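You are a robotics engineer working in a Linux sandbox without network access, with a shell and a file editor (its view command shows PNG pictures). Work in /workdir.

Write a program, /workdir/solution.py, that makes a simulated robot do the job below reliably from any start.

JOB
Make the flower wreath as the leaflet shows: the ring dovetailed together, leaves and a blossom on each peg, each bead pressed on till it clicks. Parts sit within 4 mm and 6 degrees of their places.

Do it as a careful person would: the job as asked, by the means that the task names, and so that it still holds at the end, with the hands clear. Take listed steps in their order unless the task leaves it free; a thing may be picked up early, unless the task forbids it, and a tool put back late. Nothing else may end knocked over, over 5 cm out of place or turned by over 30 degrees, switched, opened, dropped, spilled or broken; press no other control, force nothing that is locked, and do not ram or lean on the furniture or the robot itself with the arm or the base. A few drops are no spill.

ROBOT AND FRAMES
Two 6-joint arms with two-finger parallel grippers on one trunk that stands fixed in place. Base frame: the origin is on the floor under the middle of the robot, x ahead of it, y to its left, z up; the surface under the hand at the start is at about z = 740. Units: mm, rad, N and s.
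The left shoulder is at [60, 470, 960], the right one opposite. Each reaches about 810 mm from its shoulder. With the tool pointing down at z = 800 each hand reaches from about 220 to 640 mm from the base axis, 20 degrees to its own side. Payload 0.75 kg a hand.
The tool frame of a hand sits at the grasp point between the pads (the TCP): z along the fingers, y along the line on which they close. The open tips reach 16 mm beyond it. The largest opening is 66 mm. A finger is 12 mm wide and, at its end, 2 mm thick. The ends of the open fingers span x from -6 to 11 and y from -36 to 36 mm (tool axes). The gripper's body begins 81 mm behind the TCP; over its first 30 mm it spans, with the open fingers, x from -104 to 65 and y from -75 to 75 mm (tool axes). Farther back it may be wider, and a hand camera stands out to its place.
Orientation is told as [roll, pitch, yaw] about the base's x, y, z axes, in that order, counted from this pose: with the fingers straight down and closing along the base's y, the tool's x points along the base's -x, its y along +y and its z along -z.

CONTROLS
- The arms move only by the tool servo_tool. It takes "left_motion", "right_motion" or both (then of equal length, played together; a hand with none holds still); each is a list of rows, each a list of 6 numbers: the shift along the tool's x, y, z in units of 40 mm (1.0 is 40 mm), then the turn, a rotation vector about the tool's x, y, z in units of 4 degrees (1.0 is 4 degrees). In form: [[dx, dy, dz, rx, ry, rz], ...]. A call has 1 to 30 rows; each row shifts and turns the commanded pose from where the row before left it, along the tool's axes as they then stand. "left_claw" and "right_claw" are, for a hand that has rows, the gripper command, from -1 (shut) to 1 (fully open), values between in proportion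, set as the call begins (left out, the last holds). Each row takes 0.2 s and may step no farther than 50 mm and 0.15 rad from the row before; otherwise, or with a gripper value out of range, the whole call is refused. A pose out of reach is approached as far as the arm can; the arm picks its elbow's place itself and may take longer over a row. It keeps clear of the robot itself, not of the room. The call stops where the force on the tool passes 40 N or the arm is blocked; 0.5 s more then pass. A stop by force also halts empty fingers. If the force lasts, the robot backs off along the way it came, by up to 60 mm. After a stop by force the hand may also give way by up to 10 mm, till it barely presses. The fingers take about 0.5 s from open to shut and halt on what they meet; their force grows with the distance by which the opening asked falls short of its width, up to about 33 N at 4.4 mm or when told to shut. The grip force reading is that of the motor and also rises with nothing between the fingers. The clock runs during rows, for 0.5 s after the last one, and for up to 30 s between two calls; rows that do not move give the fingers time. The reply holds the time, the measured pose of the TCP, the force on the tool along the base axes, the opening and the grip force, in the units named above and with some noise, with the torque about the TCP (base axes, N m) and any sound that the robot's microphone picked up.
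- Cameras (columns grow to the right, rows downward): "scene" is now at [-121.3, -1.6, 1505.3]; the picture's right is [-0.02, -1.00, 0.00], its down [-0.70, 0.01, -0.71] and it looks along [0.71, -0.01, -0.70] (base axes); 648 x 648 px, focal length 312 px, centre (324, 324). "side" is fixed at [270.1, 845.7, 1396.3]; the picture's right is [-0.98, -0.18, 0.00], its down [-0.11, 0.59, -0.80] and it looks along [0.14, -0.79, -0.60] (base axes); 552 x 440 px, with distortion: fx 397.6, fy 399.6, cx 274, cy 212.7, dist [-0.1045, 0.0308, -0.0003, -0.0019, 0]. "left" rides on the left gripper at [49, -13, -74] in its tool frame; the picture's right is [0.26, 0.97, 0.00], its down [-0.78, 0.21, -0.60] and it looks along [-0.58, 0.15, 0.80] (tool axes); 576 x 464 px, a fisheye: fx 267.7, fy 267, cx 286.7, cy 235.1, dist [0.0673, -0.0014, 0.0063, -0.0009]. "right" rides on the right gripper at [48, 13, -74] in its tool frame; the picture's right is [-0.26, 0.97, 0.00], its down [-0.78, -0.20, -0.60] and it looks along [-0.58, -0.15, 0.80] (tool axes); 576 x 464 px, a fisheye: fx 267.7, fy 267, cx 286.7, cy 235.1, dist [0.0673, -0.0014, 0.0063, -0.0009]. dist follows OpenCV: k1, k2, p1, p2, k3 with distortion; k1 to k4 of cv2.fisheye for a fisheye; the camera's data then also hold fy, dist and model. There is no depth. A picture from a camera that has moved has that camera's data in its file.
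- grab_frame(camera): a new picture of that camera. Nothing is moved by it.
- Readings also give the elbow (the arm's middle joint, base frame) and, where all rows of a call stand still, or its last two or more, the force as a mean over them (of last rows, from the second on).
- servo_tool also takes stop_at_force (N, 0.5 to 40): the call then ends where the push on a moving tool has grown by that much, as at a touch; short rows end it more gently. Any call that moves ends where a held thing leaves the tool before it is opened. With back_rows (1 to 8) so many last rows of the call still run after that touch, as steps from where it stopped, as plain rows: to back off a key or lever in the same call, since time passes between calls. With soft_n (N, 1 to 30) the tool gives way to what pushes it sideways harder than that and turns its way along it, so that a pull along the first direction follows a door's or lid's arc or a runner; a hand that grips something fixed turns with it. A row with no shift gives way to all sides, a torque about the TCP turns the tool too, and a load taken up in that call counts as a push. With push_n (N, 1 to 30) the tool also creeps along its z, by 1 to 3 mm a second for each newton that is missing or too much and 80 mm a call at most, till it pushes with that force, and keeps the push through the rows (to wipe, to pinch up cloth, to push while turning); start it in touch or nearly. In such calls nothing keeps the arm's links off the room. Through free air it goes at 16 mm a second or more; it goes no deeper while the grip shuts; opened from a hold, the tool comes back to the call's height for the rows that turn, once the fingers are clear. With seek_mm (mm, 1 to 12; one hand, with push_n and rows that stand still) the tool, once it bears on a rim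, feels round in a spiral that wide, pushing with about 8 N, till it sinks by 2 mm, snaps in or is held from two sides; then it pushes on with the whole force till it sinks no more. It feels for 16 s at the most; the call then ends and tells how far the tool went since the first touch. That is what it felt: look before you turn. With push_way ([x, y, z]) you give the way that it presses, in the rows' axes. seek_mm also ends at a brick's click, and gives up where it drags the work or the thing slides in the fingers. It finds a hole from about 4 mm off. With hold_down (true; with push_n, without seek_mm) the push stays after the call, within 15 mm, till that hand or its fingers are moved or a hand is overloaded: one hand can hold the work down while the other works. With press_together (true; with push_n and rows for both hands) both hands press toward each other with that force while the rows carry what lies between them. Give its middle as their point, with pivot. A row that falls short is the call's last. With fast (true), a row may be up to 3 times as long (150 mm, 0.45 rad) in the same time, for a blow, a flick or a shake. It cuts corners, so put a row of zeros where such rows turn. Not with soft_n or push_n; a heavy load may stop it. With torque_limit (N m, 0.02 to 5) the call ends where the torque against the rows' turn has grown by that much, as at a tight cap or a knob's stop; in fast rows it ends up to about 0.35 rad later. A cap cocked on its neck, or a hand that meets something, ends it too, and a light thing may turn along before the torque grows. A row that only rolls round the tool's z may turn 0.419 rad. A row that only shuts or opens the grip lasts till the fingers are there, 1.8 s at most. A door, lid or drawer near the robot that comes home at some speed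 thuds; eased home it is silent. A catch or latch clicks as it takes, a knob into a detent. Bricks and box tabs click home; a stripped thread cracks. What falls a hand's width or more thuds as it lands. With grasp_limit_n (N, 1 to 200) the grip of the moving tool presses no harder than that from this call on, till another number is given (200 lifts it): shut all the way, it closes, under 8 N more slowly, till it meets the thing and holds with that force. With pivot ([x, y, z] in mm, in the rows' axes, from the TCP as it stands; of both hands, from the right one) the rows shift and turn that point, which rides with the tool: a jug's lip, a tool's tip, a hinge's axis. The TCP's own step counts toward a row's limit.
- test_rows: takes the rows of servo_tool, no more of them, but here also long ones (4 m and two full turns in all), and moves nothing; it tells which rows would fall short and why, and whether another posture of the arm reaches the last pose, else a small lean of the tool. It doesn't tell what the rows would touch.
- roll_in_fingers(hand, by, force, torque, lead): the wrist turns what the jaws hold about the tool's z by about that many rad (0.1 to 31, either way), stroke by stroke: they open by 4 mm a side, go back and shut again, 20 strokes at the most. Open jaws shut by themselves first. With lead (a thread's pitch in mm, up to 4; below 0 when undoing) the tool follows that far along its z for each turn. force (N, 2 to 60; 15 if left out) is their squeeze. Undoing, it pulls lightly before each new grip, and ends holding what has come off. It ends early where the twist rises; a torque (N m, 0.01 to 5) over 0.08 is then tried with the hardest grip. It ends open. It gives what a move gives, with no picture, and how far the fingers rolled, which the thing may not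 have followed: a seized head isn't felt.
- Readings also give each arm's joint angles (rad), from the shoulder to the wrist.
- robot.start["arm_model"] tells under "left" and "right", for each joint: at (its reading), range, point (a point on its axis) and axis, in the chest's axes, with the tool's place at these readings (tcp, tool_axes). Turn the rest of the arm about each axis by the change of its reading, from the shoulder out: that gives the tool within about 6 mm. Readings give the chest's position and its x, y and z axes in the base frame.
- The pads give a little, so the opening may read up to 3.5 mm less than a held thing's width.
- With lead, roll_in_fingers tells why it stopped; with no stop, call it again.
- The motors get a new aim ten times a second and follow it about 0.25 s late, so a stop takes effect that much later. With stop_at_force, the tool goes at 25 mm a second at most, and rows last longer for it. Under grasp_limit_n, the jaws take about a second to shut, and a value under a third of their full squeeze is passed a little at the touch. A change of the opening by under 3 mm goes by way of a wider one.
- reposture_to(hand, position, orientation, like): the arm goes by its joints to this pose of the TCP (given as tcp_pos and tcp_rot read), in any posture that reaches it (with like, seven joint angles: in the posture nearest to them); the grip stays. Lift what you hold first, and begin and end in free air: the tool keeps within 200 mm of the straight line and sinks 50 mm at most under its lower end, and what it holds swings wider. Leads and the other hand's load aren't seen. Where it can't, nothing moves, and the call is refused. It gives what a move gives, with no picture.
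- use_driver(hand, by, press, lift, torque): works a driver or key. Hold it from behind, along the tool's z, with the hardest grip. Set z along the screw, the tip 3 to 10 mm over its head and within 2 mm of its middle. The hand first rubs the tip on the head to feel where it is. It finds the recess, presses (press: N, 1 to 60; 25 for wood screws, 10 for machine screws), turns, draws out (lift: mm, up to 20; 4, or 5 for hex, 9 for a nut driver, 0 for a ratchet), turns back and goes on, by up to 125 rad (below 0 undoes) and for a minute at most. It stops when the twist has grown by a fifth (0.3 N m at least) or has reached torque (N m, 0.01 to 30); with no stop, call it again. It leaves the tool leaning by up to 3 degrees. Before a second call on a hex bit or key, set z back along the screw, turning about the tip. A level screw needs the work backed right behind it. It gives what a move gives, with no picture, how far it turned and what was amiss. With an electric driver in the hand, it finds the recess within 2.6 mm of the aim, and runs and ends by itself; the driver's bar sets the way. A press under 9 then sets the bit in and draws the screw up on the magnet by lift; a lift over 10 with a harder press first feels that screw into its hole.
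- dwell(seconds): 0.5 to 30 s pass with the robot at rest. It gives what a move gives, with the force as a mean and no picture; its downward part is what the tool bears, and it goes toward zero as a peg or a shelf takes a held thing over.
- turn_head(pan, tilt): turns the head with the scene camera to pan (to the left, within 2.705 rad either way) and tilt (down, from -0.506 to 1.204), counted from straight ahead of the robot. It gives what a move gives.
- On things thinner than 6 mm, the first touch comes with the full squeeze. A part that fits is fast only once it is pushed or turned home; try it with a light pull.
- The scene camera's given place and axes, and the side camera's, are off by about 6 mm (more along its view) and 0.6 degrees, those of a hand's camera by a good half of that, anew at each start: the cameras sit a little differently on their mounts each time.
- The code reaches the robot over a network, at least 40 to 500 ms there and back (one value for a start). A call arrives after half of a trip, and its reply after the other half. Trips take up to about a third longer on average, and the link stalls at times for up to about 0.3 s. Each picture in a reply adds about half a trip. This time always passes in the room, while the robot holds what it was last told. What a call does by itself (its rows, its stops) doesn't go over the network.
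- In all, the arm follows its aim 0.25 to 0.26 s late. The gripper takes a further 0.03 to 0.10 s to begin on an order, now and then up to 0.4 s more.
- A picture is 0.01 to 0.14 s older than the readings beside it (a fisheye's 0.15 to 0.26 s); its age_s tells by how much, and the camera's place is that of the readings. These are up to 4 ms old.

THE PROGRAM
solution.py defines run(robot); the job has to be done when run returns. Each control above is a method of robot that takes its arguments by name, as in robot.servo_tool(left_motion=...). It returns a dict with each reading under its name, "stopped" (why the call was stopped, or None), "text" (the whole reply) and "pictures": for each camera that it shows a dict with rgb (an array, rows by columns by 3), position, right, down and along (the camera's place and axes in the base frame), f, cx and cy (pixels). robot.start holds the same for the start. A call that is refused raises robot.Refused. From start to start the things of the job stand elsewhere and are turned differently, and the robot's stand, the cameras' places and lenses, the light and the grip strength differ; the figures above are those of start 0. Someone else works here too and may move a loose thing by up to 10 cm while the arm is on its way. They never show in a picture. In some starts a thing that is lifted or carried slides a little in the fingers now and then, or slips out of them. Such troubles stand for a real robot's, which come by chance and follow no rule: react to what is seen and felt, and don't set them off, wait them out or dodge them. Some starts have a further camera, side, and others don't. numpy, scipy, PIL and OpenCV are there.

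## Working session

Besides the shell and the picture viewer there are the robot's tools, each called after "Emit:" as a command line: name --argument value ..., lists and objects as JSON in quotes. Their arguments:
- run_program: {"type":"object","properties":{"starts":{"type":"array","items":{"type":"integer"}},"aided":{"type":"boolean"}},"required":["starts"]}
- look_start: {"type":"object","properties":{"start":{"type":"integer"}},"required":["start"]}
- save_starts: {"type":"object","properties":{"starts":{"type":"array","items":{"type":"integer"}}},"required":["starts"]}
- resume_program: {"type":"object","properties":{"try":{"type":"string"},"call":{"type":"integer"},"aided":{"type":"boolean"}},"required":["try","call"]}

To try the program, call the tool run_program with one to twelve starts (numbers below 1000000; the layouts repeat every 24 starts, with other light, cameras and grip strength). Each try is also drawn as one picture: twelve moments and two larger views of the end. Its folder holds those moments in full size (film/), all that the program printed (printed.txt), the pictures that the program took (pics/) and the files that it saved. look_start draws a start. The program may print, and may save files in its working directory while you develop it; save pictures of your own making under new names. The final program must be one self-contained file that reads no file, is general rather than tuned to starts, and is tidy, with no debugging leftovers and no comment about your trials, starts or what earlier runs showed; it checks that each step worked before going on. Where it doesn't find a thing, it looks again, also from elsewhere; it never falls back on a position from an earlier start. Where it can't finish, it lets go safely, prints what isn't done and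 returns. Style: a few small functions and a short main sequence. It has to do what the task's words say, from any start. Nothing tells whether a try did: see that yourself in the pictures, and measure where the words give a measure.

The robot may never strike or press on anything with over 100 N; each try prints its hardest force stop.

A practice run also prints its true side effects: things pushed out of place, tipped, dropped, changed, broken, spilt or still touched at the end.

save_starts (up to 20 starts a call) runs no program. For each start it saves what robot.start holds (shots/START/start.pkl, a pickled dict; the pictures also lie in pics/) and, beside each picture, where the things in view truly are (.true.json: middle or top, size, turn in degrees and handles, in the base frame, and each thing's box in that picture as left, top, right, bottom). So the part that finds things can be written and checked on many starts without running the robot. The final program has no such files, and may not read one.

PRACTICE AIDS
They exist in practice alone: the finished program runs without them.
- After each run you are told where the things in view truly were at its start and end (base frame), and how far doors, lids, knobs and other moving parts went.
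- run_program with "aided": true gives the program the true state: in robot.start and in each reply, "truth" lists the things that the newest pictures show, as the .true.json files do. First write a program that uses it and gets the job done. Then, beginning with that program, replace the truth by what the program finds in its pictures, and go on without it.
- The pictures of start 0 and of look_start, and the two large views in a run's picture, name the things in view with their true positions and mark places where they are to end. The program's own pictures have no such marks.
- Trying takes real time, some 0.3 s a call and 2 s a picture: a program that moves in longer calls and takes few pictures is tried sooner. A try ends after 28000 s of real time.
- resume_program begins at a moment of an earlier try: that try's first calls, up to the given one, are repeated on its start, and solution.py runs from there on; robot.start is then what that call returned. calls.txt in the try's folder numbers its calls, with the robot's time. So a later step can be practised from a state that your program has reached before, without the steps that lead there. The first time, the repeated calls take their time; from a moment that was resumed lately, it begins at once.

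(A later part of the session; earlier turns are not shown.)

```bash
cd /workdir && cat src/e_world.py
```

```text
# --------------------------------------------------------------------- where things are

class Belief:
    """One Kalman filter over the small errors of all that is estimated."""

    def __init__(self):
        self.P, self.nodes = np.zeros((0, 0)), []

    def add(self, node, covariance):
        node.span = np.arange(len(covariance)) + len(self.P)
        self.P = np.pad(self.P, (0, len(covariance)))
        self.nodes.append(node)
        self.loosen(node.span, covariance)

    def loosen(self, span, covariance):
        self.P[np.ix_(span, span)] += covariance

    def fade(self, span, kept, covariance):
        """Keeps a share of these errors and draws the remainder anew."""
        self.P[span] *= kept
        self.P[:, span] *= kept
        self.loosen(span, (1 - kept ** 2) * covariance)

    def rows(self, *terms):
        """The matrix that sums up (node, slopes) terms."""
        H = np.zeros((6, len(self.P)))
        for node, slopes in terms:
            H[:, node.span] += slopes
        return H

    def replace(self, span, H):
        """From now on these errors stand for H times the errors."""
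        self.P[span] = H @ self.P
        self.P[:, span] = self.P @ H.T

    def learn(self, H, weight, pull, noise=0):
        """Takes in a measurement of H times the errors, given in information form."""
        gain = self.P @ H.T @ inv(np.eye(6) + weight @ (H @ self.P @ H.T + noise))
        self.P -= gain @ weight @ (H @ self.P)
        self.P = (self.P + self.P.T) / 2
        for node in self.nodes:
            node.correct(gain[node.span] @ pull)


class Thing:
    """Something on the table. While an arm holds it, T counts from that arm's hand."""

    def __init__(self, kind, T):
        self.kind, self.T, self.solids, self.holder = kind, T, SHAPES[kind], None
        self.detours, self.clicked = 0, False
        self.size = norm(self.solids[0].outline, axis=1).max()

    def correct(self, change):
        self.T = stepped(self.T, change)

    @property
    def pose(self):
        return self.holder.hand() @ self.T if self.holder else self.T

    @property
    def at(self):
        return self.pose[:3, 3]

    def sits(self, seat):
        """Whether it rests in this place, and a bead only once it has clicked."""
        off = inv(seat) @ self.T
        if self.kind == "bead":
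            return self.clicked and not self.holder
        period = 2 * pi / len(spins(self.kind))
        twist = abs((yaw_of(off) + period / 2) % period - period / 2)
        return not self.holder and norm(off[:2, 3]) < 3.5 and abs(off[2, 3]) < 2.9 and max(tilt_of(off), twist) < 0.08


UNKNOWN = spread(60, 4, 6, 30)
NUDGE = spread(1.5, 0.7, 1, 1.5)


class World:
    """The things on the table, and the cameras that keep track of them."""

    def __init__(self, robot):
        self.robot, self.belief = robot, Belief()
        self.head = Head(robot, self.belief)
        self.arms = [Arm(robot, self.belief, side) for side in ("left", "right")]
        self.boards, self.parts, self.fixtures = [], [], []
        self.middle, self.closed_ring = np.zeros(2), {}

    def of_kind(self, kind):
        return [thing for thing in self.boards + self.parts + self.fixtures if thing.kind == kind]

    def ground(self, points, parts=()):
        """The height of table, mat, tray or one of these parts under the points."""
        heights = [TABLE + (board.solids[0].beside(apply(inv(board.T), points)) < 5) * board.solids[0].high
                   for board in self.boards]
        heights += [(solid.beside(apply(inv(part.T), points)) < 0) * (part.at[2] + solid.high)
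                    for part in parts for solid in part.solids if type(solid) is Plate and solid.hue]
        return np.max(heights, axis=0)

    def seen_from(self, camera, thing):
        """How the errors shift the thing against the camera."""
        terms = [] if thing.holder else [(camera, -adjoint(inv(thing.T) @ camera.eye()) @ camera.slopes())]
        return self.belief.rows((thing, np.eye(6)), *terms)

    def spot(self, thing, T, camera):
        """Forgets where the thing was: the camera shows it about at T."""
        thing.T = T
        self.belief.fade(thing.span, 0, UNKNOWN)
        sight = unit(apply(inv(T), camera.eye()[:3, 3]))
        blur = spread(2.5, 2.5, 90, 6)
        blur[:3, :3] += np.outer(sight, sight) * 1e4
        self.belief.learn(self.seen_from(camera, thing), inv(blur), np.zeros(6))

    def level(self, thing, z, doubt=0.3):
        """The thing is known to lie flat at this height."""
        weight = inv(spread(1e4, doubt, doubt / 2, 1e4))
        self.belief.learn(self.belief.rows((thing, np.eye(6))), weight, weight @ step_to(thing.T, flat(thing.T, z)))

    def shake(self, things, covariance):
        """The things may have moved as one body, about the first of them."""
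        slopes = np.vstack([adjoint(inv(thing.T) @ things[0].T) for thing in things])
        self.belief.loosen(np.concatenate([thing.span for thing in things]), slopes @ covariance @ slopes.T)

    def attach(self, thing, arm):
        self.belief.replace(thing.span, self.seen_from(arm, thing))
        thing.T, thing.holder, arm.held = inv(arm.hand()) @ thing.T, arm, thing
        self.shake([thing], spread(1.5, 1, 3, 3))

    def detach(self, arm):
        thing = arm.held
        thing.T, thing.holder, arm.held = thing.pose, None, None
        self.inherit(thing, arm)

    def inherit(self, thing, camera):
        """The thing's pose was known against the camera alone, so it takes on the camera's errors."""
        slopes = adjoint(inv(thing.T) @ camera.eye()) @ camera.slopes()
        self.belief.replace(thing.span, self.belief.rows((thing, np.eye(6)), (camera, slopes)))

    def look(self, arm, *wanted):
        """Takes a picture with the hand and gives the things that it shows. The wanted are sought harder."""
        view = arm.view()
        arm.hide_hand(view)
        return self.study(arm, view, wanted)

    def expect(self, arm, thing):
        seen = self.look(arm, thing)
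        if thing not in seen:
            raise Lost(thing)
        return seen

    def ring(self):
        """The segments that are joined to the bow on the mat, by their numbers round the ring."""
        bow = self.of_kind("bow")[0]
        if self.closed_ring or not bow.sits(flat(bow.T, MAT)):
            return self.closed_ring
        ring = {0: bow}
        for way, k in itertools.product((1, -1), range(1, 6)):
            before = ring.get(way * (k - 1) % 6)
            for segment in self.of_kind("segment"):
                if before and segment.sits(flat(before.T @ round_ring(way * pi / 3), MAT)):
                    ring[way * k % 6] = segment
        if len(ring) == 6 and max(tilt_of(segment.T) for segment in ring.values()) < 0.045:
            self.closed_ring = ring
        return ring if len(ring) > 1 or norm(apply(bow.T, (-RING, 0, 0))[:2] - self.middle) < 15 else {}

    def stacks(self):
        """For each number round the ring, the segment and the parts that sit on it, from below."""
        stacks = {}
        for k, segment in self.ring().items():
            stacks[k] = sorted((thing for thing in self.parts if norm(thing.at[:2] - segment.at[:2]) < 6),
                               key=lambda thing: LAYERS[thing.kind])
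            while stacks[k][1:] and not stacks[k][-1].sits(segment.T @ SEATS[stacks[k][-1].kind]):
                stacks[k].pop()
        return stacks

    def wreath(self):
        """The parts that sit in their places, by kind and number."""
        return {(thing.kind, k): thing for k, stack in self.stacks().items() for thing in stack}

    def jolt(self):
        """A touch may have shifted the wreath, each of its parts, and what the hands hold."""
        stacks = list(self.stacks().values())
        if stacks:
            self.shake(sum(stacks, []), spread(0.8, 0, 0, 0.4))
        for stack in stacks:
            self.shake(stack, spread(0.3, 0.02, 0.02, 0.4))
            for thing in stack[1:]:
                self.shake([thing], spread(0.1, 0.02, 0.02, 0.4))
        for arm in self.arms:
            if arm.held:
                self.shake([arm.held], spread(0.2, 0.3, 1.5, 0.3))

    def study(self, camera, view, wanted=()):
        """Measures the things in a picture, the nearest first. Gives those that it found."""
        self.hide_leaflet(view)
        eye, seen = view.T[:3, 3], set()
        things = sorted(self.parts + self.boards, key=lambda thing: (thing in self.boards, norm(thing.at - eye)))
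        things = [thing for thing in things if thing in wanted or unit(eye - thing.at)[2] > 0.4]
        beads = {thing for thing in wanted if thing.kind == "bead" and not thing.holder}
        for thing in things + things:
            if thing not in seen | beads and self.measure(thing, camera, view):
                seen.add(thing)
        seen |= {thing for thing in set(wanted) - seen - beads if self.measure(thing, camera, view, spread(10, 4, 7, 20))}
        return seen | {bead for bead in beads if self.measure_bead(bead, camera, view)}

    def hide_leaflet(self, view):
        for leaflet in self.of_kind("leaflet"):
            cv2.fillPoly(view.blind, [np.int32(view.pixels(at_height(leaflet.solids[0].rim * 0.86, 0), leaflet.T))], 1)

    def covers(self, thing):
        """The solids that may hide the thing, with their poses."""
        at = thing.at
        return [(solid, other.pose) for other in self.parts
                if other is not thing and norm(other.at - at) < thing.size + other.size + (90 if other.holder else 30)
                for solid in other.solids]

    def measure(self, thing, camera, view, slack=0):
        """Fits the thing to the picture and learns from that. slack is how far it may have moved."""
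        view.T, T = camera.eye(), thing.pose
        shown = view.shows(view.pixels(at_height(thing.solids[0].rim, 0), T)).mean()
        if shown < 0.15:
            return False
        H = self.seen_from(camera, thing)
        doubt = H @ self.belief.P @ H.T + slack
        reach, guesses = 2.5 * np.sqrt(doubt[0, 0] + doubt[1, 1]), [None]
        if reach > 7 and thing.holder:
            guesses += [camera.hand() @ pose((0, 0, slide), (0, swing, 0)) @ thing.T
                        for slide in (0, 4) for swing in np.arange(-0.6, 0.7, 0.12)]
        elif reach > 7:
            twins = [other.at for other in self.of_kind(thing.kind) if other is not thing]
            if shown < 0.55 or not np.any(slack) and any(norm(at - T[:3, 3]) < 1.3 * reach for at in twins):
                return False
            guesses += [guess for score, guess in search(view, thing.kind, T[:2, 3] - reach, T[:2, 3] + reach, T[2, 3], 2)
                        if score > 0.2 and all(norm(at - guess[:3, 3]) > 12 for at in twins)]
        fit = max((Fit(view, thing.solids, T, doubt + NUDGE, self.covers(thing), guess) for guess in guesses),
                  key=lambda fit: fit.merit)
        if fit.share < 0.6 or fit.hits < 18:
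            return False
        noise = spread(1.5, 3, 0.7, 0.4) if thing in self.boards else spread(0.15, 0.25, 0.4, 0.15)
        if thing.kind == "bead":
            sight = apply(inv(T), view.T[:3, 3]) / 5
            noise = spread(0.3, 0.3, 60, 60) + np.pad(np.outer(sight, sight), (0, 3))
        surprise = fit.step @ fit.weight @ solve(np.eye(6) + (doubt + noise) @ fit.weight, fit.step)
        self.belief.loosen(thing.span, slack + NUDGE * (surprise > 30))
        self.belief.learn(H, fit.weight, fit.pull, noise)
        return True

    def measure_bead(self, bead, camera, view):
        """Finds a loose bead afresh, and which way up it lies. What it rests on gives its height."""
        view.T, at, covers = camera.eye(), bead.at, self.covers(bead)
        eye, twins = view.T[:3, 3], [other.at for other in self.of_kind("bead") if other is not bead]
        places = [T for score, T in search(view, "bead", at[:2] - 30, at[:2] + 30, at[2], 3)
                  if score > 0.3 and all(norm(twin - T[:3, 3]) > min(10, norm(at - T[:3, 3])) for twin in twins)]
        if not places:
            return False
        place = min(places, key=lambda T: norm(T[:3, 3] - at))
        place = stepped(place, Fit(view, [BEAD], place, spread(6, 6, 0.1, 0.1), covers).step)
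        fits = [Fit(view, bead.solids, place @ lie, spread(4, 4, 1 + 9 * (tilt_of(lie) > 0), 1), covers, place @ lie)
                for lie in BEAD_LIES]
        fit = max(fits, key=lambda fit: fit.merit + 14 * (fit is fits[0]))
        if fit.merit < 15:
            return False
        axis = UP if fit is fits[0] else bead.T[:3, 2] if fit.T[:3, 2] @ bead.T[:3, 2] > 0.97 else fit.T[:3, 2]
        tilt = np.arccos(axis[2])
        at, flats = fit.T[:3, 3], [part for part in self.parts if not part.holder]
        for _ in range(2):
            at = eye + (at - eye) * (self.ground(at[None], flats)[0] + bead_height(tilt) - eye[2]) / (at - eye)[2]
        bead.T = pose(at, np.arctan2(axis[1], axis[0]) * UP) @ about("y", tilt)
        self.belief.fade(bead.span, 0, spread(0.5, 0.5, 1, 1))
        self.inherit(bead, camera)
        return True

    def survey(self):
        """Finds the mat, the trays, the leaflet and the parts with the head camera."""
        view = self.head.view()
        table = view.pixels(at_height(grid((300, -700), (680, 700), 8), TABLE))
        view.cast = self.head.cast = np.median(chroma(sample(view.rgb, table[:, np.r_[:12, -12:0]])), (0, 1)) - HUES["table"]
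        self.enter(view, "mat", 1, self.boards)
        self.enter(view, "tray", 2, self.boards)
        view.cast = self.head.cast = self.felt_colour(view)
        back = self.boards[0].at[:2] + (240, 0)
        foot = search(view, "foot", back - (40, 150), back + (60, 150), TABLE, 1)[0][1]
        self.fixtures.append(Thing("leaflet", foot @ pose((-20, 0, 0), (0, -pi / 3, 0)) @ pose((150, 0, 0))))
        self.hide_leaflet(view)
        for kind in SETS:
            self.enter(view, kind, SETS[kind], self.parts)
        for thing in self.boards:
            self.level(thing, TABLE)
        for thing in self.parts:
            if thing.kind in SYMMETRY:
                self.level(thing, RESTING[thing.kind])

    def mark_stands(self):
        """Adds to the trays the stands under the felt parts and the row of stands for the beads."""
        for tray in self.of_kind("tray"):
            places = [apply(inv(tray.T), thing.at)[:2] for thing in self.parts if thing.kind in SYMMETRY]
            places += [(x, 124) for x in range(-120, 121, 60) if tray.at[1] > self.boards[0].at[1]]
            tray.solids = tray.solids + [Plate(disc(7, at), 10, 24) for at in places if abs(at[1]) < 150]

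    def enter(self, view, kind, count, group):
        for score, T in search(view, kind, *AREA[kind in ("mat", "tray")], RESTING[kind], count):
            thing = Thing(kind, T)
            thing.score = score
            self.belief.add(thing, UNKNOWN)
            self.spot(thing, T, self.head)
            group.append(thing)

    def felt_colour(self, view):
        points = at_height(grid((-100, -90), (100, 90), 6), 10).reshape(-1, 3)
        pixels = np.vstack([view.pixels(points, tray.T) for tray in self.of_kind("tray")])
        colours = chroma(sample(view.rgb, pixels[view.shows(pixels)]))
        return np.median(colours[norm(colours - np.median(colours, 0), axis=1) < 0.12], 0)
```

```bash
cd /workdir && cat src/f_plan.py
```

```text
# ----------------------------------------------------------------------------- planning

# Where a part can be held: a frame whose x runs from finger to finger, the width there, and a penalty.
HOLDS = {
    "bow": [(raised(round_ring(radians(angle)), 3), 42, abs(angle) / 30) for angle in (-12, 12, -22, 22)],
    "segment": [(raised(round_ring(radians(angle)), 3), 42, abs(angle) / 30) for angle in (0, -11, 11, -22, 22)]
               + [(pose((0, 0, 16), k * pi / 4 * UP), 6, 20) for k in range(4)],
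    "leaf": [(pose((0, 0, 0.5), pi / 2 * UP), 20.4, 0)] + [(pose((x, 0, 0.5), pi / 2 * UP), 44.5, 0.7) for x in (-27, 27)],
    "bead": [(pose((0, 0, -2.5), (k + 4) * pi / 8 * UP), 16, 0) for k in range(8)],
    **{hue: [(spin @ pose((2.5, 0, -0.3)), 50, 0) for spin in spins(hue)] for hue in BLOSSOM_ORDER},
}
LEANS = radians([-42, -32, -22, -11, 0, 11, 21, 30, 37])
FINGER_GAP = 4.5
DETOUR = 9
Move = collections.namedtuple("Move", "cost arm thing grasp width goal")


def tipped(thing, T):
    return thing.kind == "bead" and tilt_of(T) > 0.8


def grasps(thing, T, ground):
    """All grasps of a thing that lies at T: the hand's poses in its frame, the widths and the penalties."""
    frame, holds, found = np.eye(4), HOLDS[thing.kind], []
    if tipped(thing, T):
        frame, holds = about("y", -tilt_of(T)), holds[:1]
    for (hold, width, penalty), side, lean in itertools.product(holds, (-1, 1), LEANS):
        slant = np.sin(lean)
        lift = max(2.5 * abs(slant), min(0, ground - T[2, 3]) + 1 + 5 * abs(slant) - hold[2, 3])
        tips = pose((-4 * slant * (thing.kind in SYMMETRY), 0, lift), (0, lean, 0))
        found.append((frame @ hold @ about("z", side * pi / 2) @ tips @ DOWN, width, penalty + 4 * (lean - 0.15) ** 2))
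    return [np.array(column) for column in zip(*found)]


def hand_points(width):
    """Points on all that the fingers sweep as they shut on this width, and round the gripper's body."""
    finger = np.array([(x, y, -back) for back in (0, 4, 9, 15, 22, 30, 40, 55, 70)
                       for x in np.linspace(-5 - back / 3, 5 + back / 4, 4)
                       for y in (back / 10, FINGER_GAP + 1.7 + 0.45 * back)])
    body = [(x, y, z) for x, z, half in ((-112, -112, 30), (-90, -114, 30), (-35, -90, 80), (25, -90, 80),
                                         (60, -72, 30), (75, -86, 30)) for y in np.arange(-half, half + 1, 10)]
    return np.vstack(both_fingers(finger, width) + [body])


def clearance(world, points, things):
    """For each row of points, how near it comes to the table or one of the things. Height counts more."""
    room = 3 * (points[..., 2] - TABLE).min(1)
    low, high = points.min(1), points.max(1)
    for thing in things:
        near = norm(np.clip(thing.at, low, high) - thing.at, axis=1) < thing.size + 15
        if near.any():
            local = apply(inv(thing.T), points[near])
            for solid in thing.solids:
                distance = np.maximum(solid.beside(local), 3 * (local[..., 2] - solid.high))
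                room[near] = np.minimum(room[near], distance.min(1))
    return room


def effort(world, arm, thing, hands, widths, among=True):
    """What it costs to hold the thing with each of these hand poses; infinite where that cannot be done."""
    shape, hands = hands.shape[:-2], hands.reshape(-1, 4, 4)
    cost, widths = arm.strain(hands), np.broadcast_to(widths, shape).ravel()
    others = [other for other in world.boards + world.fixtures + world.parts if other is not thing]
    for width in set(widths[np.isfinite(cost)]) if among else ():
        alike = np.flatnonzero(np.isfinite(cost) & (widths == width))
        for some in np.array_split(alike, 1 + len(alike) // 1000):
            room = clearance(world, apply(hands[some], hand_points(width)), others)
            cost[some] += np.where(room > -1, 4 * np.exp(-room.clip(-1) / 1.2), np.inf)
    return cost.reshape(shape)


def blindness(world, thing, goals, hands):
    """For each goal and grasp of a segment, how badly the camera would show the joints to be made."""
    costs = np.zeros((len(goals), len(hands)))
    ring = [segment.at for segment in world.ring().values() if thing.solids[0] is BOARD and segment is not thing]
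    ahead = {way: apply(inv(hands), joint(way))[..., 0].mean(1) for way in (-1, 1)}
    for cost, goal in zip(costs, goals if ring else ()):
        ways = [way for way in (-1, 1) if norm(ring - (goal @ round_ring(way * pi / 3))[:3, 3], axis=1).min() < 12]
        if len(ways) == 1:
            cost += np.interp(ahead[ways[0]], (-30, -5, 5, 35, 52, 62), (14, 7, 0, 0.5, 3, 14))
        elif ways:
            cost += np.interp(np.maximum(*ahead.values()), (10, 30, 52, 62), (8, 1, 0, 14))
    return costs


def put_effort(world, arm, thing, turned, hands, widths, among):
    """What it costs to put the thing down, for each goal, each of its like turns and each grasp."""
    return (1.5 * effort(world, arm, thing, raised(turned, 2)[:, :, None] @ hands, widths, among)
            + blindness(world, thing, turned[:, 0], hands)[:, None])


def like_turns(thing, goals):
    """For each goal the poses that are as good."""
    places = np.array([pose(goal[:3, 3]) for goal in goals])[:, None]
    return places @ spins(thing.kind) @ inv(places) @ np.array(goals)[:, None]


def direct_moves(world, thing, goals, among=True):
    """For each goal the cheapest way to carry the thing there in one grasp.

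    With among the hand keeps clear of what lies about the goals now.
    """
    hands, widths, penalties = grasps(thing, thing.T, world.ground(thing.at[None])[0])
    turned = like_turns(thing, goals)
    costs = np.full((len(goals), 2, turned.shape[1], len(hands)), np.inf)
    for side, arm in enumerate(world.arms):
        pick = penalties + effort(world, arm, thing, thing.T @ hands, widths)
        good = np.isfinite(pick)
        if good.any():
            costs[:, side][..., good] = pick[good] + put_effort(world, arm, thing, turned, hands[good], widths[good], among)
    best = [np.unravel_index(cost.argmin(), cost.shape) for cost in costs]
    return [Move(cost.min(), world.arms[side], thing, hands[k], widths[k], goal[spin])
            for cost, goal, (side, spin, k) in zip(costs, turned, best)]


def free_spots(world, thing, for_long=False):
    """Level poses on the mat or a tray with room round the thing; for_long, clear of the ring's place too."""
    places = at_height(grid((326, -400), (660, 600), 22).reshape(-1, 2), TABLE)
    places[:, 2] = world.ground(places) - thing.solids[0].low
    yaws = np.arange(0, 2 * pi / len(spins(thing.kind)) - 0.01, pi / 6)
    spots = np.array([pose(at, yaw * UP) for at in places for yaw in yaws])
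    rim = thing.solids[0].rim[::5]
    points = apply(spots, at_height(np.vstack([disc(24), rim + 12 * unit(rim), rim / 2]), thing.solids[0].low))
    step = world.ground(points) - points[..., 2]
    others = [other for other in world.boards + world.fixtures + world.parts if other is not thing]
    good = (step[:, :16].min(1) > -1) & (step.max(1) < 1) & (points[:, 0, 2] > TABLE + 1)
    if for_long:
        good &= abs(norm(points[..., :2] - world.middle, axis=-1) - RING).min(1) > 38
    return spots[good][clearance(world, points[good] + 5 * UP, others) > 6]


def move_aside(world, thing, goals, for_long=False):
    """The cheapest move to a free spot from which the thing can go on to one of the goals."""
    spots = free_spots(world, thing, for_long)
    if tipped(thing, thing.T):
        return turn_bead(world, thing, spots)
    hands, widths, penalties = grasps(thing, np.eye(4), thing.solids[0].low)
    ends = {arm: penalties + put_effort(world, arm, thing, like_turns(thing, goals), hands, widths, not for_long).min((0, 1))
            for arm in world.arms}
    for among in (False, True):
        onward = [(ends[arm] + effort(world, arm, thing, spots[:, None] @ hands, widths, among)).min(1) for arm in ends]
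        moves = direct_moves(world, thing, spots, among)
        order = np.argsort(np.min(onward, axis=0).clip(0, 3 * DETOUR) + [move.cost / 2 for move in moves])
        spots = spots[order[:24]]
    return moves[order[0]]


def turn_bead(world, bead, spots):
    """The move that brings a tipped bead as near to upright as one grasp allows."""
    spots = spots[::1 + len(spots) // 40]
    moves = [move for tilt in (0.1, 0.3, 0.5, pi / 2, 2) if tilt < tilt_of(bead.T) + 0.3
             for move in direct_moves(world, bead, raised(spots, bead_height(tilt) - bead_height(0)) @ about("y", tilt))]
    return min(moves, key=lambda move: move.cost + 15 * tilt_of(move.goal))


def cheapest_pairing(costs):
    """For each column of a square table the row that it gets, so that the sum is least."""
    columns = range(len(costs))
    return min(itertools.permutations(columns), key=lambda rows: costs[rows, columns].sum())


def choose(world, things, places, k, blockers):
    """The one of these like things that should go to place k, when the others go to the other places."""
    costs = np.array([[min(move.cost, DETOUR) - (j == k) * (6 * (thing in blockers) - norm(thing.at[:2] - world.middle) / 200)
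                       for j, move in zip(places, direct_moves(world, thing, list(places.values()), False))]
                      for thing in things])
    return things[cheapest_pairing(costs)[list(places).index(k)]]


def nearest_spot(world, arm):
    """A free spot for what the arm holds, which it reaches with little effort."""
    thing = arm.held
    lie = about("y", tilt_of(thing.pose) * tipped(thing, thing.pose))
    spots = like_turns(thing, free_spots(world, thing) @ lie).reshape(-1, 4, 4)
    costs = arm.strain(spots @ inv(thing.T)) + norm(spots[:, :3, 3] - thing.at, axis=1) / 100
    some = np.argsort(costs)[:100]
    return spots[some[np.argmin(costs[some] + effort(world, arm, thing, raised(spots[some], 2) @ inv(thing.T), arm.opening))]]


def plan_ring(world):
    """The bow's pose that leaves the least awkward work, and the number of the place to fill last."""
    mat = world.of_kind("mat")[0]
    world.middle = apply(mat.T, (-40, np.clip(-mat.at[1], -8, 8), 0))[:2]
    places = [pose((*world.middle, MAT), radians(10 * k) * UP) @ pose((RING, 0, 0)) for k in range(36)]
    total = np.zeros(36)
    for kind in SETS:
        goals = [place @ SEATS[kind] for place in places]
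        costs = np.array([[min(move.cost, DETOUR) for move in direct_moves(world, thing, goals, False)]
                          for thing in world.of_kind(kind)])
        for turn in range(36):
            table = costs[:, (turn + 6 * np.array(PLACES[kind])) % 36]
            total[turn] += table[cheapest_pairing(table), range(len(table))].sum()
    bow = places[total.argmin()]
    hands, _, penalties = grasps(world.of_kind("segment")[0], np.eye(4), 0)
    return bow, min(PLACES["segment"], key=lambda k: (
        penalties + world.arms[0].strain(bow @ round_ring(k * pi / 3) @ hands)).min())


def gap_in(ring, k):
    """The pose that the neighbours ask of segment number k."""
    poses = [ring[(k + way) % 6].T @ round_ring(-way * pi / 3) for way in (-1, 1) if (k + way) % 6 in ring]
    return flat(stepped(poses[0], step_to(poses[0], poses[-1]) / 2), MAT)


def in_the_way(world, kind, goal, things):
    """Those of the things that lie on this place or where the fingers need room."""
    solid = SHAPES[kind][0]
    margin = solid.rim + 10 * solid.ways[:, [1, 0]] * (1, -1)
    points = apply(flat(goal, MAT), at_height(np.vstack([margin, solid.rim, solid.rim / 2]), 2))[None]
    return [thing for thing in things if clearance(world, points, [thing])[0] < 7]
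```

```bash
cd /workdir && cat src/g_skills.py src/h_main.py
```

```text
# ----------------------------------------------------------------------------- handling

CARRY_HEIGHT = TABLE + 62


def headroom(world, arm, hand):
    """How far hand and load are above the height at which they pass over everything."""
    points = hand_points(60)
    if arm.held:
        points = np.vstack([points, apply(arm.held.T, at_height(arm.held.solids[0].rim, 0))])
    points = apply(hand, points)
    room = (points[:, 2] - CARRY_HEIGHT).min()
    for leaflet in world.of_kind("leaflet"):
        local = apply(inv(leaflet.T), points)
        room = min(room, (2 * local[:, 2] - 30 + 4 * np.maximum(0, abs(local[:, 1]) - 235)).min())
    return room


def travel(world, arm, hand, opening=None):
    """Goes up, over everything, and down to this pose or as near over it as is safe."""
    lack = -headroom(world, arm, arm.hand())
    start = arm.joints_for(raised(arm.hand(), max(0, lack)))
    end = np.clip(arm.joints_for(raised(hand, max(0, -headroom(world, arm, hand)))), LOWEST - SPARE, HIGHEST + SPARE)
    path = list(np.linspace(arm.q, start, 2 + int(lack / 20))[1:]) if lack > 5 else []
    for q in np.linspace(start, end, 2 + int(norm((end - start) * (14, 12, 10, 6, 8, 8))))[1:]:
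        for _ in range(2):
            q[1] += min(0, headroom(world, arm, arm.hand(q))) / norm(chain(q)[:2, 3])
        path.append(q)
    arm.follow(path, opening, rest=3)


def park(world, arm):
    """Takes the arm out to its own side, clear of the other arm and of the head's view."""
    if not arm.parked:
        hand = pose((330, 620 * arm.sign, 990)) @ DOWN
        if arm.hand()[2, 3] < 950:
            travel(world, arm, hand, 66)
        arm.reposture(arm.joints_for(hand))
        arm.parked = True


def make_way(world, arm):
    for other in world.arms:
        if other is not arm:
            park(world, other)


def viewpoint(arm, at, distance, heading):
    """A hand pose that shows the point well, turned as near to the heading as the arm allows; or None."""
    turns = list(itertools.product(np.arange(-pi, pi, pi / 12), (-0.3, 0, 0.3, 0.6, 0.9)))
    hands = np.array([pose(at, (heading + yaw) * UP) @ about("y", lean) @ DOWN @ pose((0.25 * distance - 20, 0, -distance))
                      for yaw, lean in turns])
    costs = arm.strain(hands) + [abs(yaw) + abs(lean - 0.1) for yaw, lean in turns]
    return hands[costs.argmin()] if np.isfinite(costs.min()) else None


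def get_bearings(world, arm):
    """Looks over the arm's side of the table, which also shows the errors of its readings."""
    make_way(world, arm)
    mat = world.of_kind("mat")[0]
    tray = max(world.of_kind("tray"), key=lambda tray: arm.sign * tray.at[1])
    landmark = world.of_kind("pink")[0] if arm.sign < 0 else max(world.of_kind("leaf"), key=lambda leaf: leaf.at[1])
    for heading in (0, 0.6, -0.6):
        travel(world, arm, viewpoint(arm, landmark.at, 170, heading), 66)
        view = arm.view()
        if arm.find_fingers(view):
            view.T = arm.eye()
            arm.hide_hand(view)
            view.cast = arm.cast = world.felt_colour(view)
            if landmark in world.study(arm, view, [landmark]):
                break
    else:
        raise Trouble(f"the {arm.side} camera shows nothing known")
    world.belief.loosen(arm.span, 0.01 * arm.DOUBT)
    for board, at, heading in ((tray, (-60, 100), 1.5), (tray, (100, 90), 0.3), (tray, (90, -90), -1.5),
                               (mat, (70, 50), -0.7), (mat, (-70, 30), -2)):
        hand = viewpoint(arm, apply(board.T, (at[0], at[1] * arm.sign, 10)), 110, heading * arm.sign)
        if hand is not None:
            travel(world, arm, hand)
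            world.look(arm)


def offset(arm, hand, points=((0, 0, 0),)):
    """How far these points of the hand lie beside and above their places in the pose given."""
    off = apply(arm.hand(), points) - apply(hand, points)
    return norm(off[:, :2], axis=1).max(), off[:, 2].mean()


def line_up(arm, hand, tolerance, points=((0, 0, 0),), free=True):
    """Comes down toward the pose in small steps, until the points are within the tolerance sideways."""
    lead = np.zeros(3)
    for turn in range(9):
        beside, above = offset(arm, hand, points)
        if beside < tolerance * (1 + turn / 12) and -1.5 < above < 2.5:
            break
        if turn > 1 or turn and not free:
            lead += 0.5 * (apply(hand, points) - apply(arm.hand(), points)).mean(0).clip(-2, 2) * (1, 1, 0)
        arm.glide(pose(lead) @ raised(hand, 0.4 * above if above > -1.5 else 2), pace=6, rest=1, free=free)
    return pose(lead)


def sink(arm, hand, slack=0.6, press=3):
    """Lowers the hand to the pose, aiming up to press mm deeper if it stays short. Gives the height left."""
    for extra in np.arange(0, press + 0.1, 1.5):
        arm.glide(raised(hand, -extra), pace=8, free=False)
        if offset(arm, hand)[1] < slack:
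            break
    return offset(arm, hand)[1]


def pick(world, move):
    """Grasps the thing and lifts it."""
    _, arm, thing, grasp, width, _ = move
    if not np.isfinite(move.cost):
        raise Trouble(f"no hand can get at a {thing.kind}")
    make_way(world, arm)
    planned = thing.T @ grasp
    travel(world, arm, planned, 66)
    world.expect(arm, thing)
    if norm(step_to(planned, thing.T @ grasp) * np.repeat([1, max(thing.size, 25)], 3)) > 8:
        raise Trouble(f"the {thing.kind} lies otherwise than planned")
    arm.glide(raised(thing.T @ grasp, 20), opening=max(width + 2 * FINGER_GAP, 40))
    world.expect(arm, thing)
    arm.glide(raised(thing.T @ grasp, 12), opening=width + 2 * FINGER_GAP, rest=0)
    line_up(arm, raised(thing.T @ grasp, 6), 1.5)
    if sink(arm, thing.T @ grasp) > 2.5:
        raise Trouble(f"the fingers do not get round the {thing.kind}")
    arm.grip(0)
    world.attach(thing, arm)
    if not width - 6 < arm.opening < width + 4:
        raise Trouble(f"the grasp of the {thing.kind} failed")
    arm.glide(raised(arm.hand(), 25), pace=8, rest=0)


def let_go(world, arm, goal):
    """Opens the fingers a little, draws the hand up and looks how the thing has come to rest."""
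    thing = arm.held
    world.jolt()
    world.detach(arm)
    world.shake([thing], spread(1.5, 2, 3, 3))
    arm.grip(arm.opening + 2 * FINGER_GAP + 2)
    arm.glide(raised(arm.hand(), 30), pace=10, rest=0)
    arm.glide(raised(arm.hand(), 20), opening=66)
    world.expect(arm, thing)
    if abs(thing.at[2] - goal[2, 3]) < 2.2 and tilt_of(thing.T) < 0.04:
        world.level(thing, goal[2, 3])


def hover(world, arm, goal, height):
    """Carries the held thing to this height over its goal, measuring on the way. Gives what showed."""
    thing = arm.held
    travel(world, arm, raised(goal(), height) @ inv(thing.T))
    world.shake([thing], spread(0.5, 0.5, 1, 1))
    seen = world.expect(arm, thing)
    if not arm.reaches(goal() @ inv(thing.T)):
        raise Trouble(f"the {thing.kind} is held so that its place is out of reach")
    arm.glide(raised(goal(), height) @ inv(thing.T))
    return seen | world.look(arm, thing)


def set_down(world, arm, goal):
    """Puts the held thing on a free spot."""
    thing, planned = arm.held, goal @ inv(arm.held.T)
    travel(world, arm, planned)
    world.look(arm, thing)
    hand = goal @ inv(thing.T) if arm.reaches(goal @ inv(thing.T)) else planned
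    arm.glide(raised(hand, 12), rest=0)
    line_up(arm, raised(hand, 5), 2.5)
    sink(arm, hand, 1)
    let_go(world, arm, goal)


def lay_down(world, move):
    pick(world, move)
    set_down(world, move.arm, move.goal)


def rise(arm, height):
    """Lifts the hand off what it touches, by about this much."""
    start = arm.hand()
    for extra in (1, 3, 5):
        arm.glide(raised(start, height + extra), free=False)
        if offset(arm, start)[1] > height - 1.5:
            break


def engage(world, arm, seat, entry, tolerance, points=((0, 0, 0),), free=True):
    """Gets these points of the held thing into what takes them, entry mm over their seat.

    A miss may swing the thing between the fingers. It swings back as it is seated, so the
    hand does not make up for that.
    """
    thing, first = arm.held, arm.held.T

    def target():
        held = apply(thing.T, points)
        swing = step_to(np.eye(4), thing.T @ inv(first))[4].clip(-0.08, 0.08)
        return seat() @ inv(thing.T) @ pose(held.mean(0), (0, swing, 0)) @ pose(-held.mean(0)), held

    for turn in range(10):
        hand, held = target()
        hand = pose(at_height(polar(tolerance * np.sqrt(max(0, turn - 1) / 2), 2.4 * turn), 0)) @ hand
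        if not arm.reaches(hand):
            break
        hand = line_up(arm, raised(hand, entry + 3), tolerance, held, free) @ raised(hand, entry - 3.5)
        for _ in range(2):
            sink(arm, hand, 1.3, 1.5)
            world.jolt()
            world.look(arm, thing)
            beside, above = offset(arm, *target())
            if above < entry - 2.2 and beside < 4:
                return
            if above > entry - 0.8 or beside > 4:
                break
            hand = raised(target()[0], entry - 5)
        rise(arm, max(3, entry + 4.5 - above))
        world.look(arm, thing)
    raise Trouble(f"the {thing.kind} does not go in")


def dovetail(world, arm, k):
    """Drops a segment into the joints of its neighbours, the one before the camera first."""
    thing, ring = arm.held, world.ring()
    ways = sorted((way for way in (-1, 1) if (k + way) % 6 in ring), key=lambda way: -apply(thing.T, joint(way))[0, 0])

    def seat(way, dip):
        asked = flat(ring[(k + way) % 6].T @ round_ring(-way * pi / 3), MAT)
        T = gap_in(ring, k) @ about("x", -way * dip * (len(ways) - 1))
        return pose((apply(asked, joint(way)) - apply(T, joint(way))).mean(0)) @ T

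    if hover(world, arm, lambda: seat(ways[0], 0.07), 18).isdisjoint(ring.values()):
        raise Lost(ring[(k + ways[0]) % 6])
    out = ways
    for _ in range(4):
        engage(world, arm, lambda: seat(out[0], 0.07 if out == ways else -0.07), 9, 0.5, joint(out[0]), free=out == ways)
        out = [way for way in ways if apply(thing.pose, joint(way))[:, 2].mean() > MAT + 7]
        if not out:
            break
    sink(arm, gap_in(ring, k) @ inv(thing.T), 1.5)
    let_go(world, arm, gap_in(ring, k))


def thread(world, arm, k, spin):
    """Slips a leaf spray, a blossom or a bead over a peg."""
    thing, segment = arm.held, world.ring()[k]
    entry = PEG_TOP - spin[2, 3] - thing.solids[0].low

    def seat():
        return flat(segment.T, MAT) @ spin

    if hover(world, arm, seat, entry + 8).isdisjoint(world.wreath().values()):
        raise Lost(segment)
    engage(world, arm, seat, entry - 1, 0.9)
    if thing.kind == "bead":
        thing.clicked = press_home(world, arm)
    else:
        hand = seat() @ inv(thing.T)
        sink(arm, line_up(arm, raised(hand, 5), 0.8, thing.T[None, :3, 3], free=False) @ hand, 1.2)
    let_go(world, arm, seat())


def press_home(world, arm):
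    """Bears down on the held bead, harder and harder. Tells whether it clicked."""
    path = [arm.joints_for(raised(arm.hand(), -depth)) for depth in range(2, 56, 2)]
    clicked = any("click" in arm.follow(path[k:k + 3], free=False) for k in range(0, len(path), 3))
    arm.follow([arm.q], free=False)
    world.jolt()
    world.look(arm, arm.held)
    return clicked
# ------------------------------------------------------------------------------ the job

def seek(world, thing, camera, view, low, high):
    """Searches a picture for a lost thing. Tells whether there is a place where it may lie."""
    world.hide_leaflet(view)
    twins = [other.at for other in world.of_kind(thing.kind) if other is not thing]
    z = TABLE + 7 - thing.solids[0].low
    for score, T in search(view, thing.kind, low, high, z, SETS[thing.kind]):
        if score > (0.15 if thing.kind == "bow" else 0.33) and all(norm(at[:2] - T[:2, 3]) > 14 + thing.size / 5 for at in twins):
            world.spot(thing, T, camera)
            return True
    return False


def inspect(world, at, distance, heading=0.0):
    """Brings the nearer hand's camera over a point. Gives that arm."""
    arm = min(world.arms, key=lambda arm: norm(at - arm.shoulder[:3, 3]) + 100 * arm.parked)
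    hand = viewpoint(arm, at, distance, heading)
    if hand is None:
        raise Trouble("a part lies out of reach")
    make_way(world, arm)
    travel(world, arm, hand, 66)
    return arm


def find_again(world, thing):
    """Looks for a lost thing round where it was, then with the head, then with the hands all over the table."""
    sweep = list(at_height(grid((400, -480), (600, 560), 200).reshape(-1, 2), TABLE))
    last = np.r_[thing.at[:2], TABLE]
    for turn, at in enumerate([last, None, last, *sorted(sweep, key=lambda at: norm(at - last))]):
        if at is None:
            make_way(world, None)
            found = seek(world, thing, world.head, world.head.view(), *AREA[0])
        else:
            arm = inspect(world, at, 130, turn)
            view = arm.view()
            arm.hide_hand(view)
            if thing in world.study(arm, view, [thing]):
                return
            found = seek(world, thing, arm, view, at[:2] - 160, at[:2] + 160)
        if found and thing in world.look(inspect(world, thing.at, 70, turn), thing):
            return
    raise Trouble(f"a {thing.kind} is nowhere to be seen")


def recover(world, trouble):
    """Gets the hands free and clear after a mishap, and finds what has gone astray."""
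    lost = [trouble.thing] if isinstance(trouble, Lost) else []
    for arm in world.arms:
        thing = arm.held
        if not arm.parked:
            travel(world, arm, arm.hand())
            arm.reposture(arm.joints_for(raised(arm.hand(), 30)))
        if thing and arm.opening > 3:
            set_down(world, arm, nearest_spot(world, arm))
        elif thing:
            world.detach(arm)
            world.spot(thing, flat(thing.T, TABLE + 7 - thing.solids[0].low), arm)
            lost.append(thing)
    for thing in set(lost):
        find_again(world, thing)


def advance(world, kind, k, bow):
    """Does the next thing toward getting a part of this kind into place number k."""
    ring = world.ring()
    goal = bow if kind == "bow" else gap_in(ring, k) if kind == "segment" else flat(ring[k].T, MAT) @ SEATS[kind]
    wreath = world.wreath()
    loose = [thing for thing in world.parts if thing not in wreath.values()]
    blockers = in_the_way(world, kind, goal, loose)
    places = lambda kind: {j: (ring[0].T if k else bow) @ round_ring(j * pi / 3) @ SEATS[kind]
                           for j in PLACES[kind] if (kind, j) not in wreath}
    thing = choose(world, [thing for thing in loose if thing.kind == kind], places(kind), k, blockers)
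    for other in blockers:
        if other is not thing:
            return lay_down(world, move_aside(world, other, list(places(other.kind).values()), for_long=True))
    move = direct_moves(world, thing, [goal])[0]
    if tipped(thing, thing.T) or move.cost > DETOUR * (1 + thing.detours):
        thing.detours += not tipped(thing, thing.T)
        return lay_down(world, move_aside(world, thing, [goal]))
    pick(world, move)
    if kind == "bow":
        set_down(world, move.arm, goal)
    elif kind == "segment":
        dovetail(world, move.arm, k)
    else:
        thread(world, move.arm, k, SEATS[kind] @ inv(goal) @ move.goal)


def steps_left(world, last):
    """The places that are still empty, in the leaflet's order."""
    steps = [("bow", 0)] + [("segment", k) for k in (*range(1, last), *range(5, last - 1, -1))]
    steps += [(kind, k) for layer in (["leaf"] * 5, BLOSSOM_ORDER, ["bead"] * 5) for k, kind in enumerate(layer, 1)]
    wreath = world.wreath()
    return [step for step in steps if step not in wreath]


def run(robot):
    world = World(robot)
    make_way(world, None)
    robot.turn_head(pan=0.1, tilt=0.5)
    world.survey()
    for arm in world.arms[::-1]:
        get_bearings(world, arm)
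    world.mark_stands()
    bow, last = plan_ring(world)
    tries, trouble = collections.Counter(), None
    while (steps := steps_left(world, last)) and tries[steps[0]] < 14:
        tries[steps[0]] += 1
        try:
            if trouble:
                recover(world, trouble)
            else:
                advance(world, *steps[0], bow)
            trouble = None
        except Trouble as mishap:
            trouble = mishap
    make_way(world, None)
```

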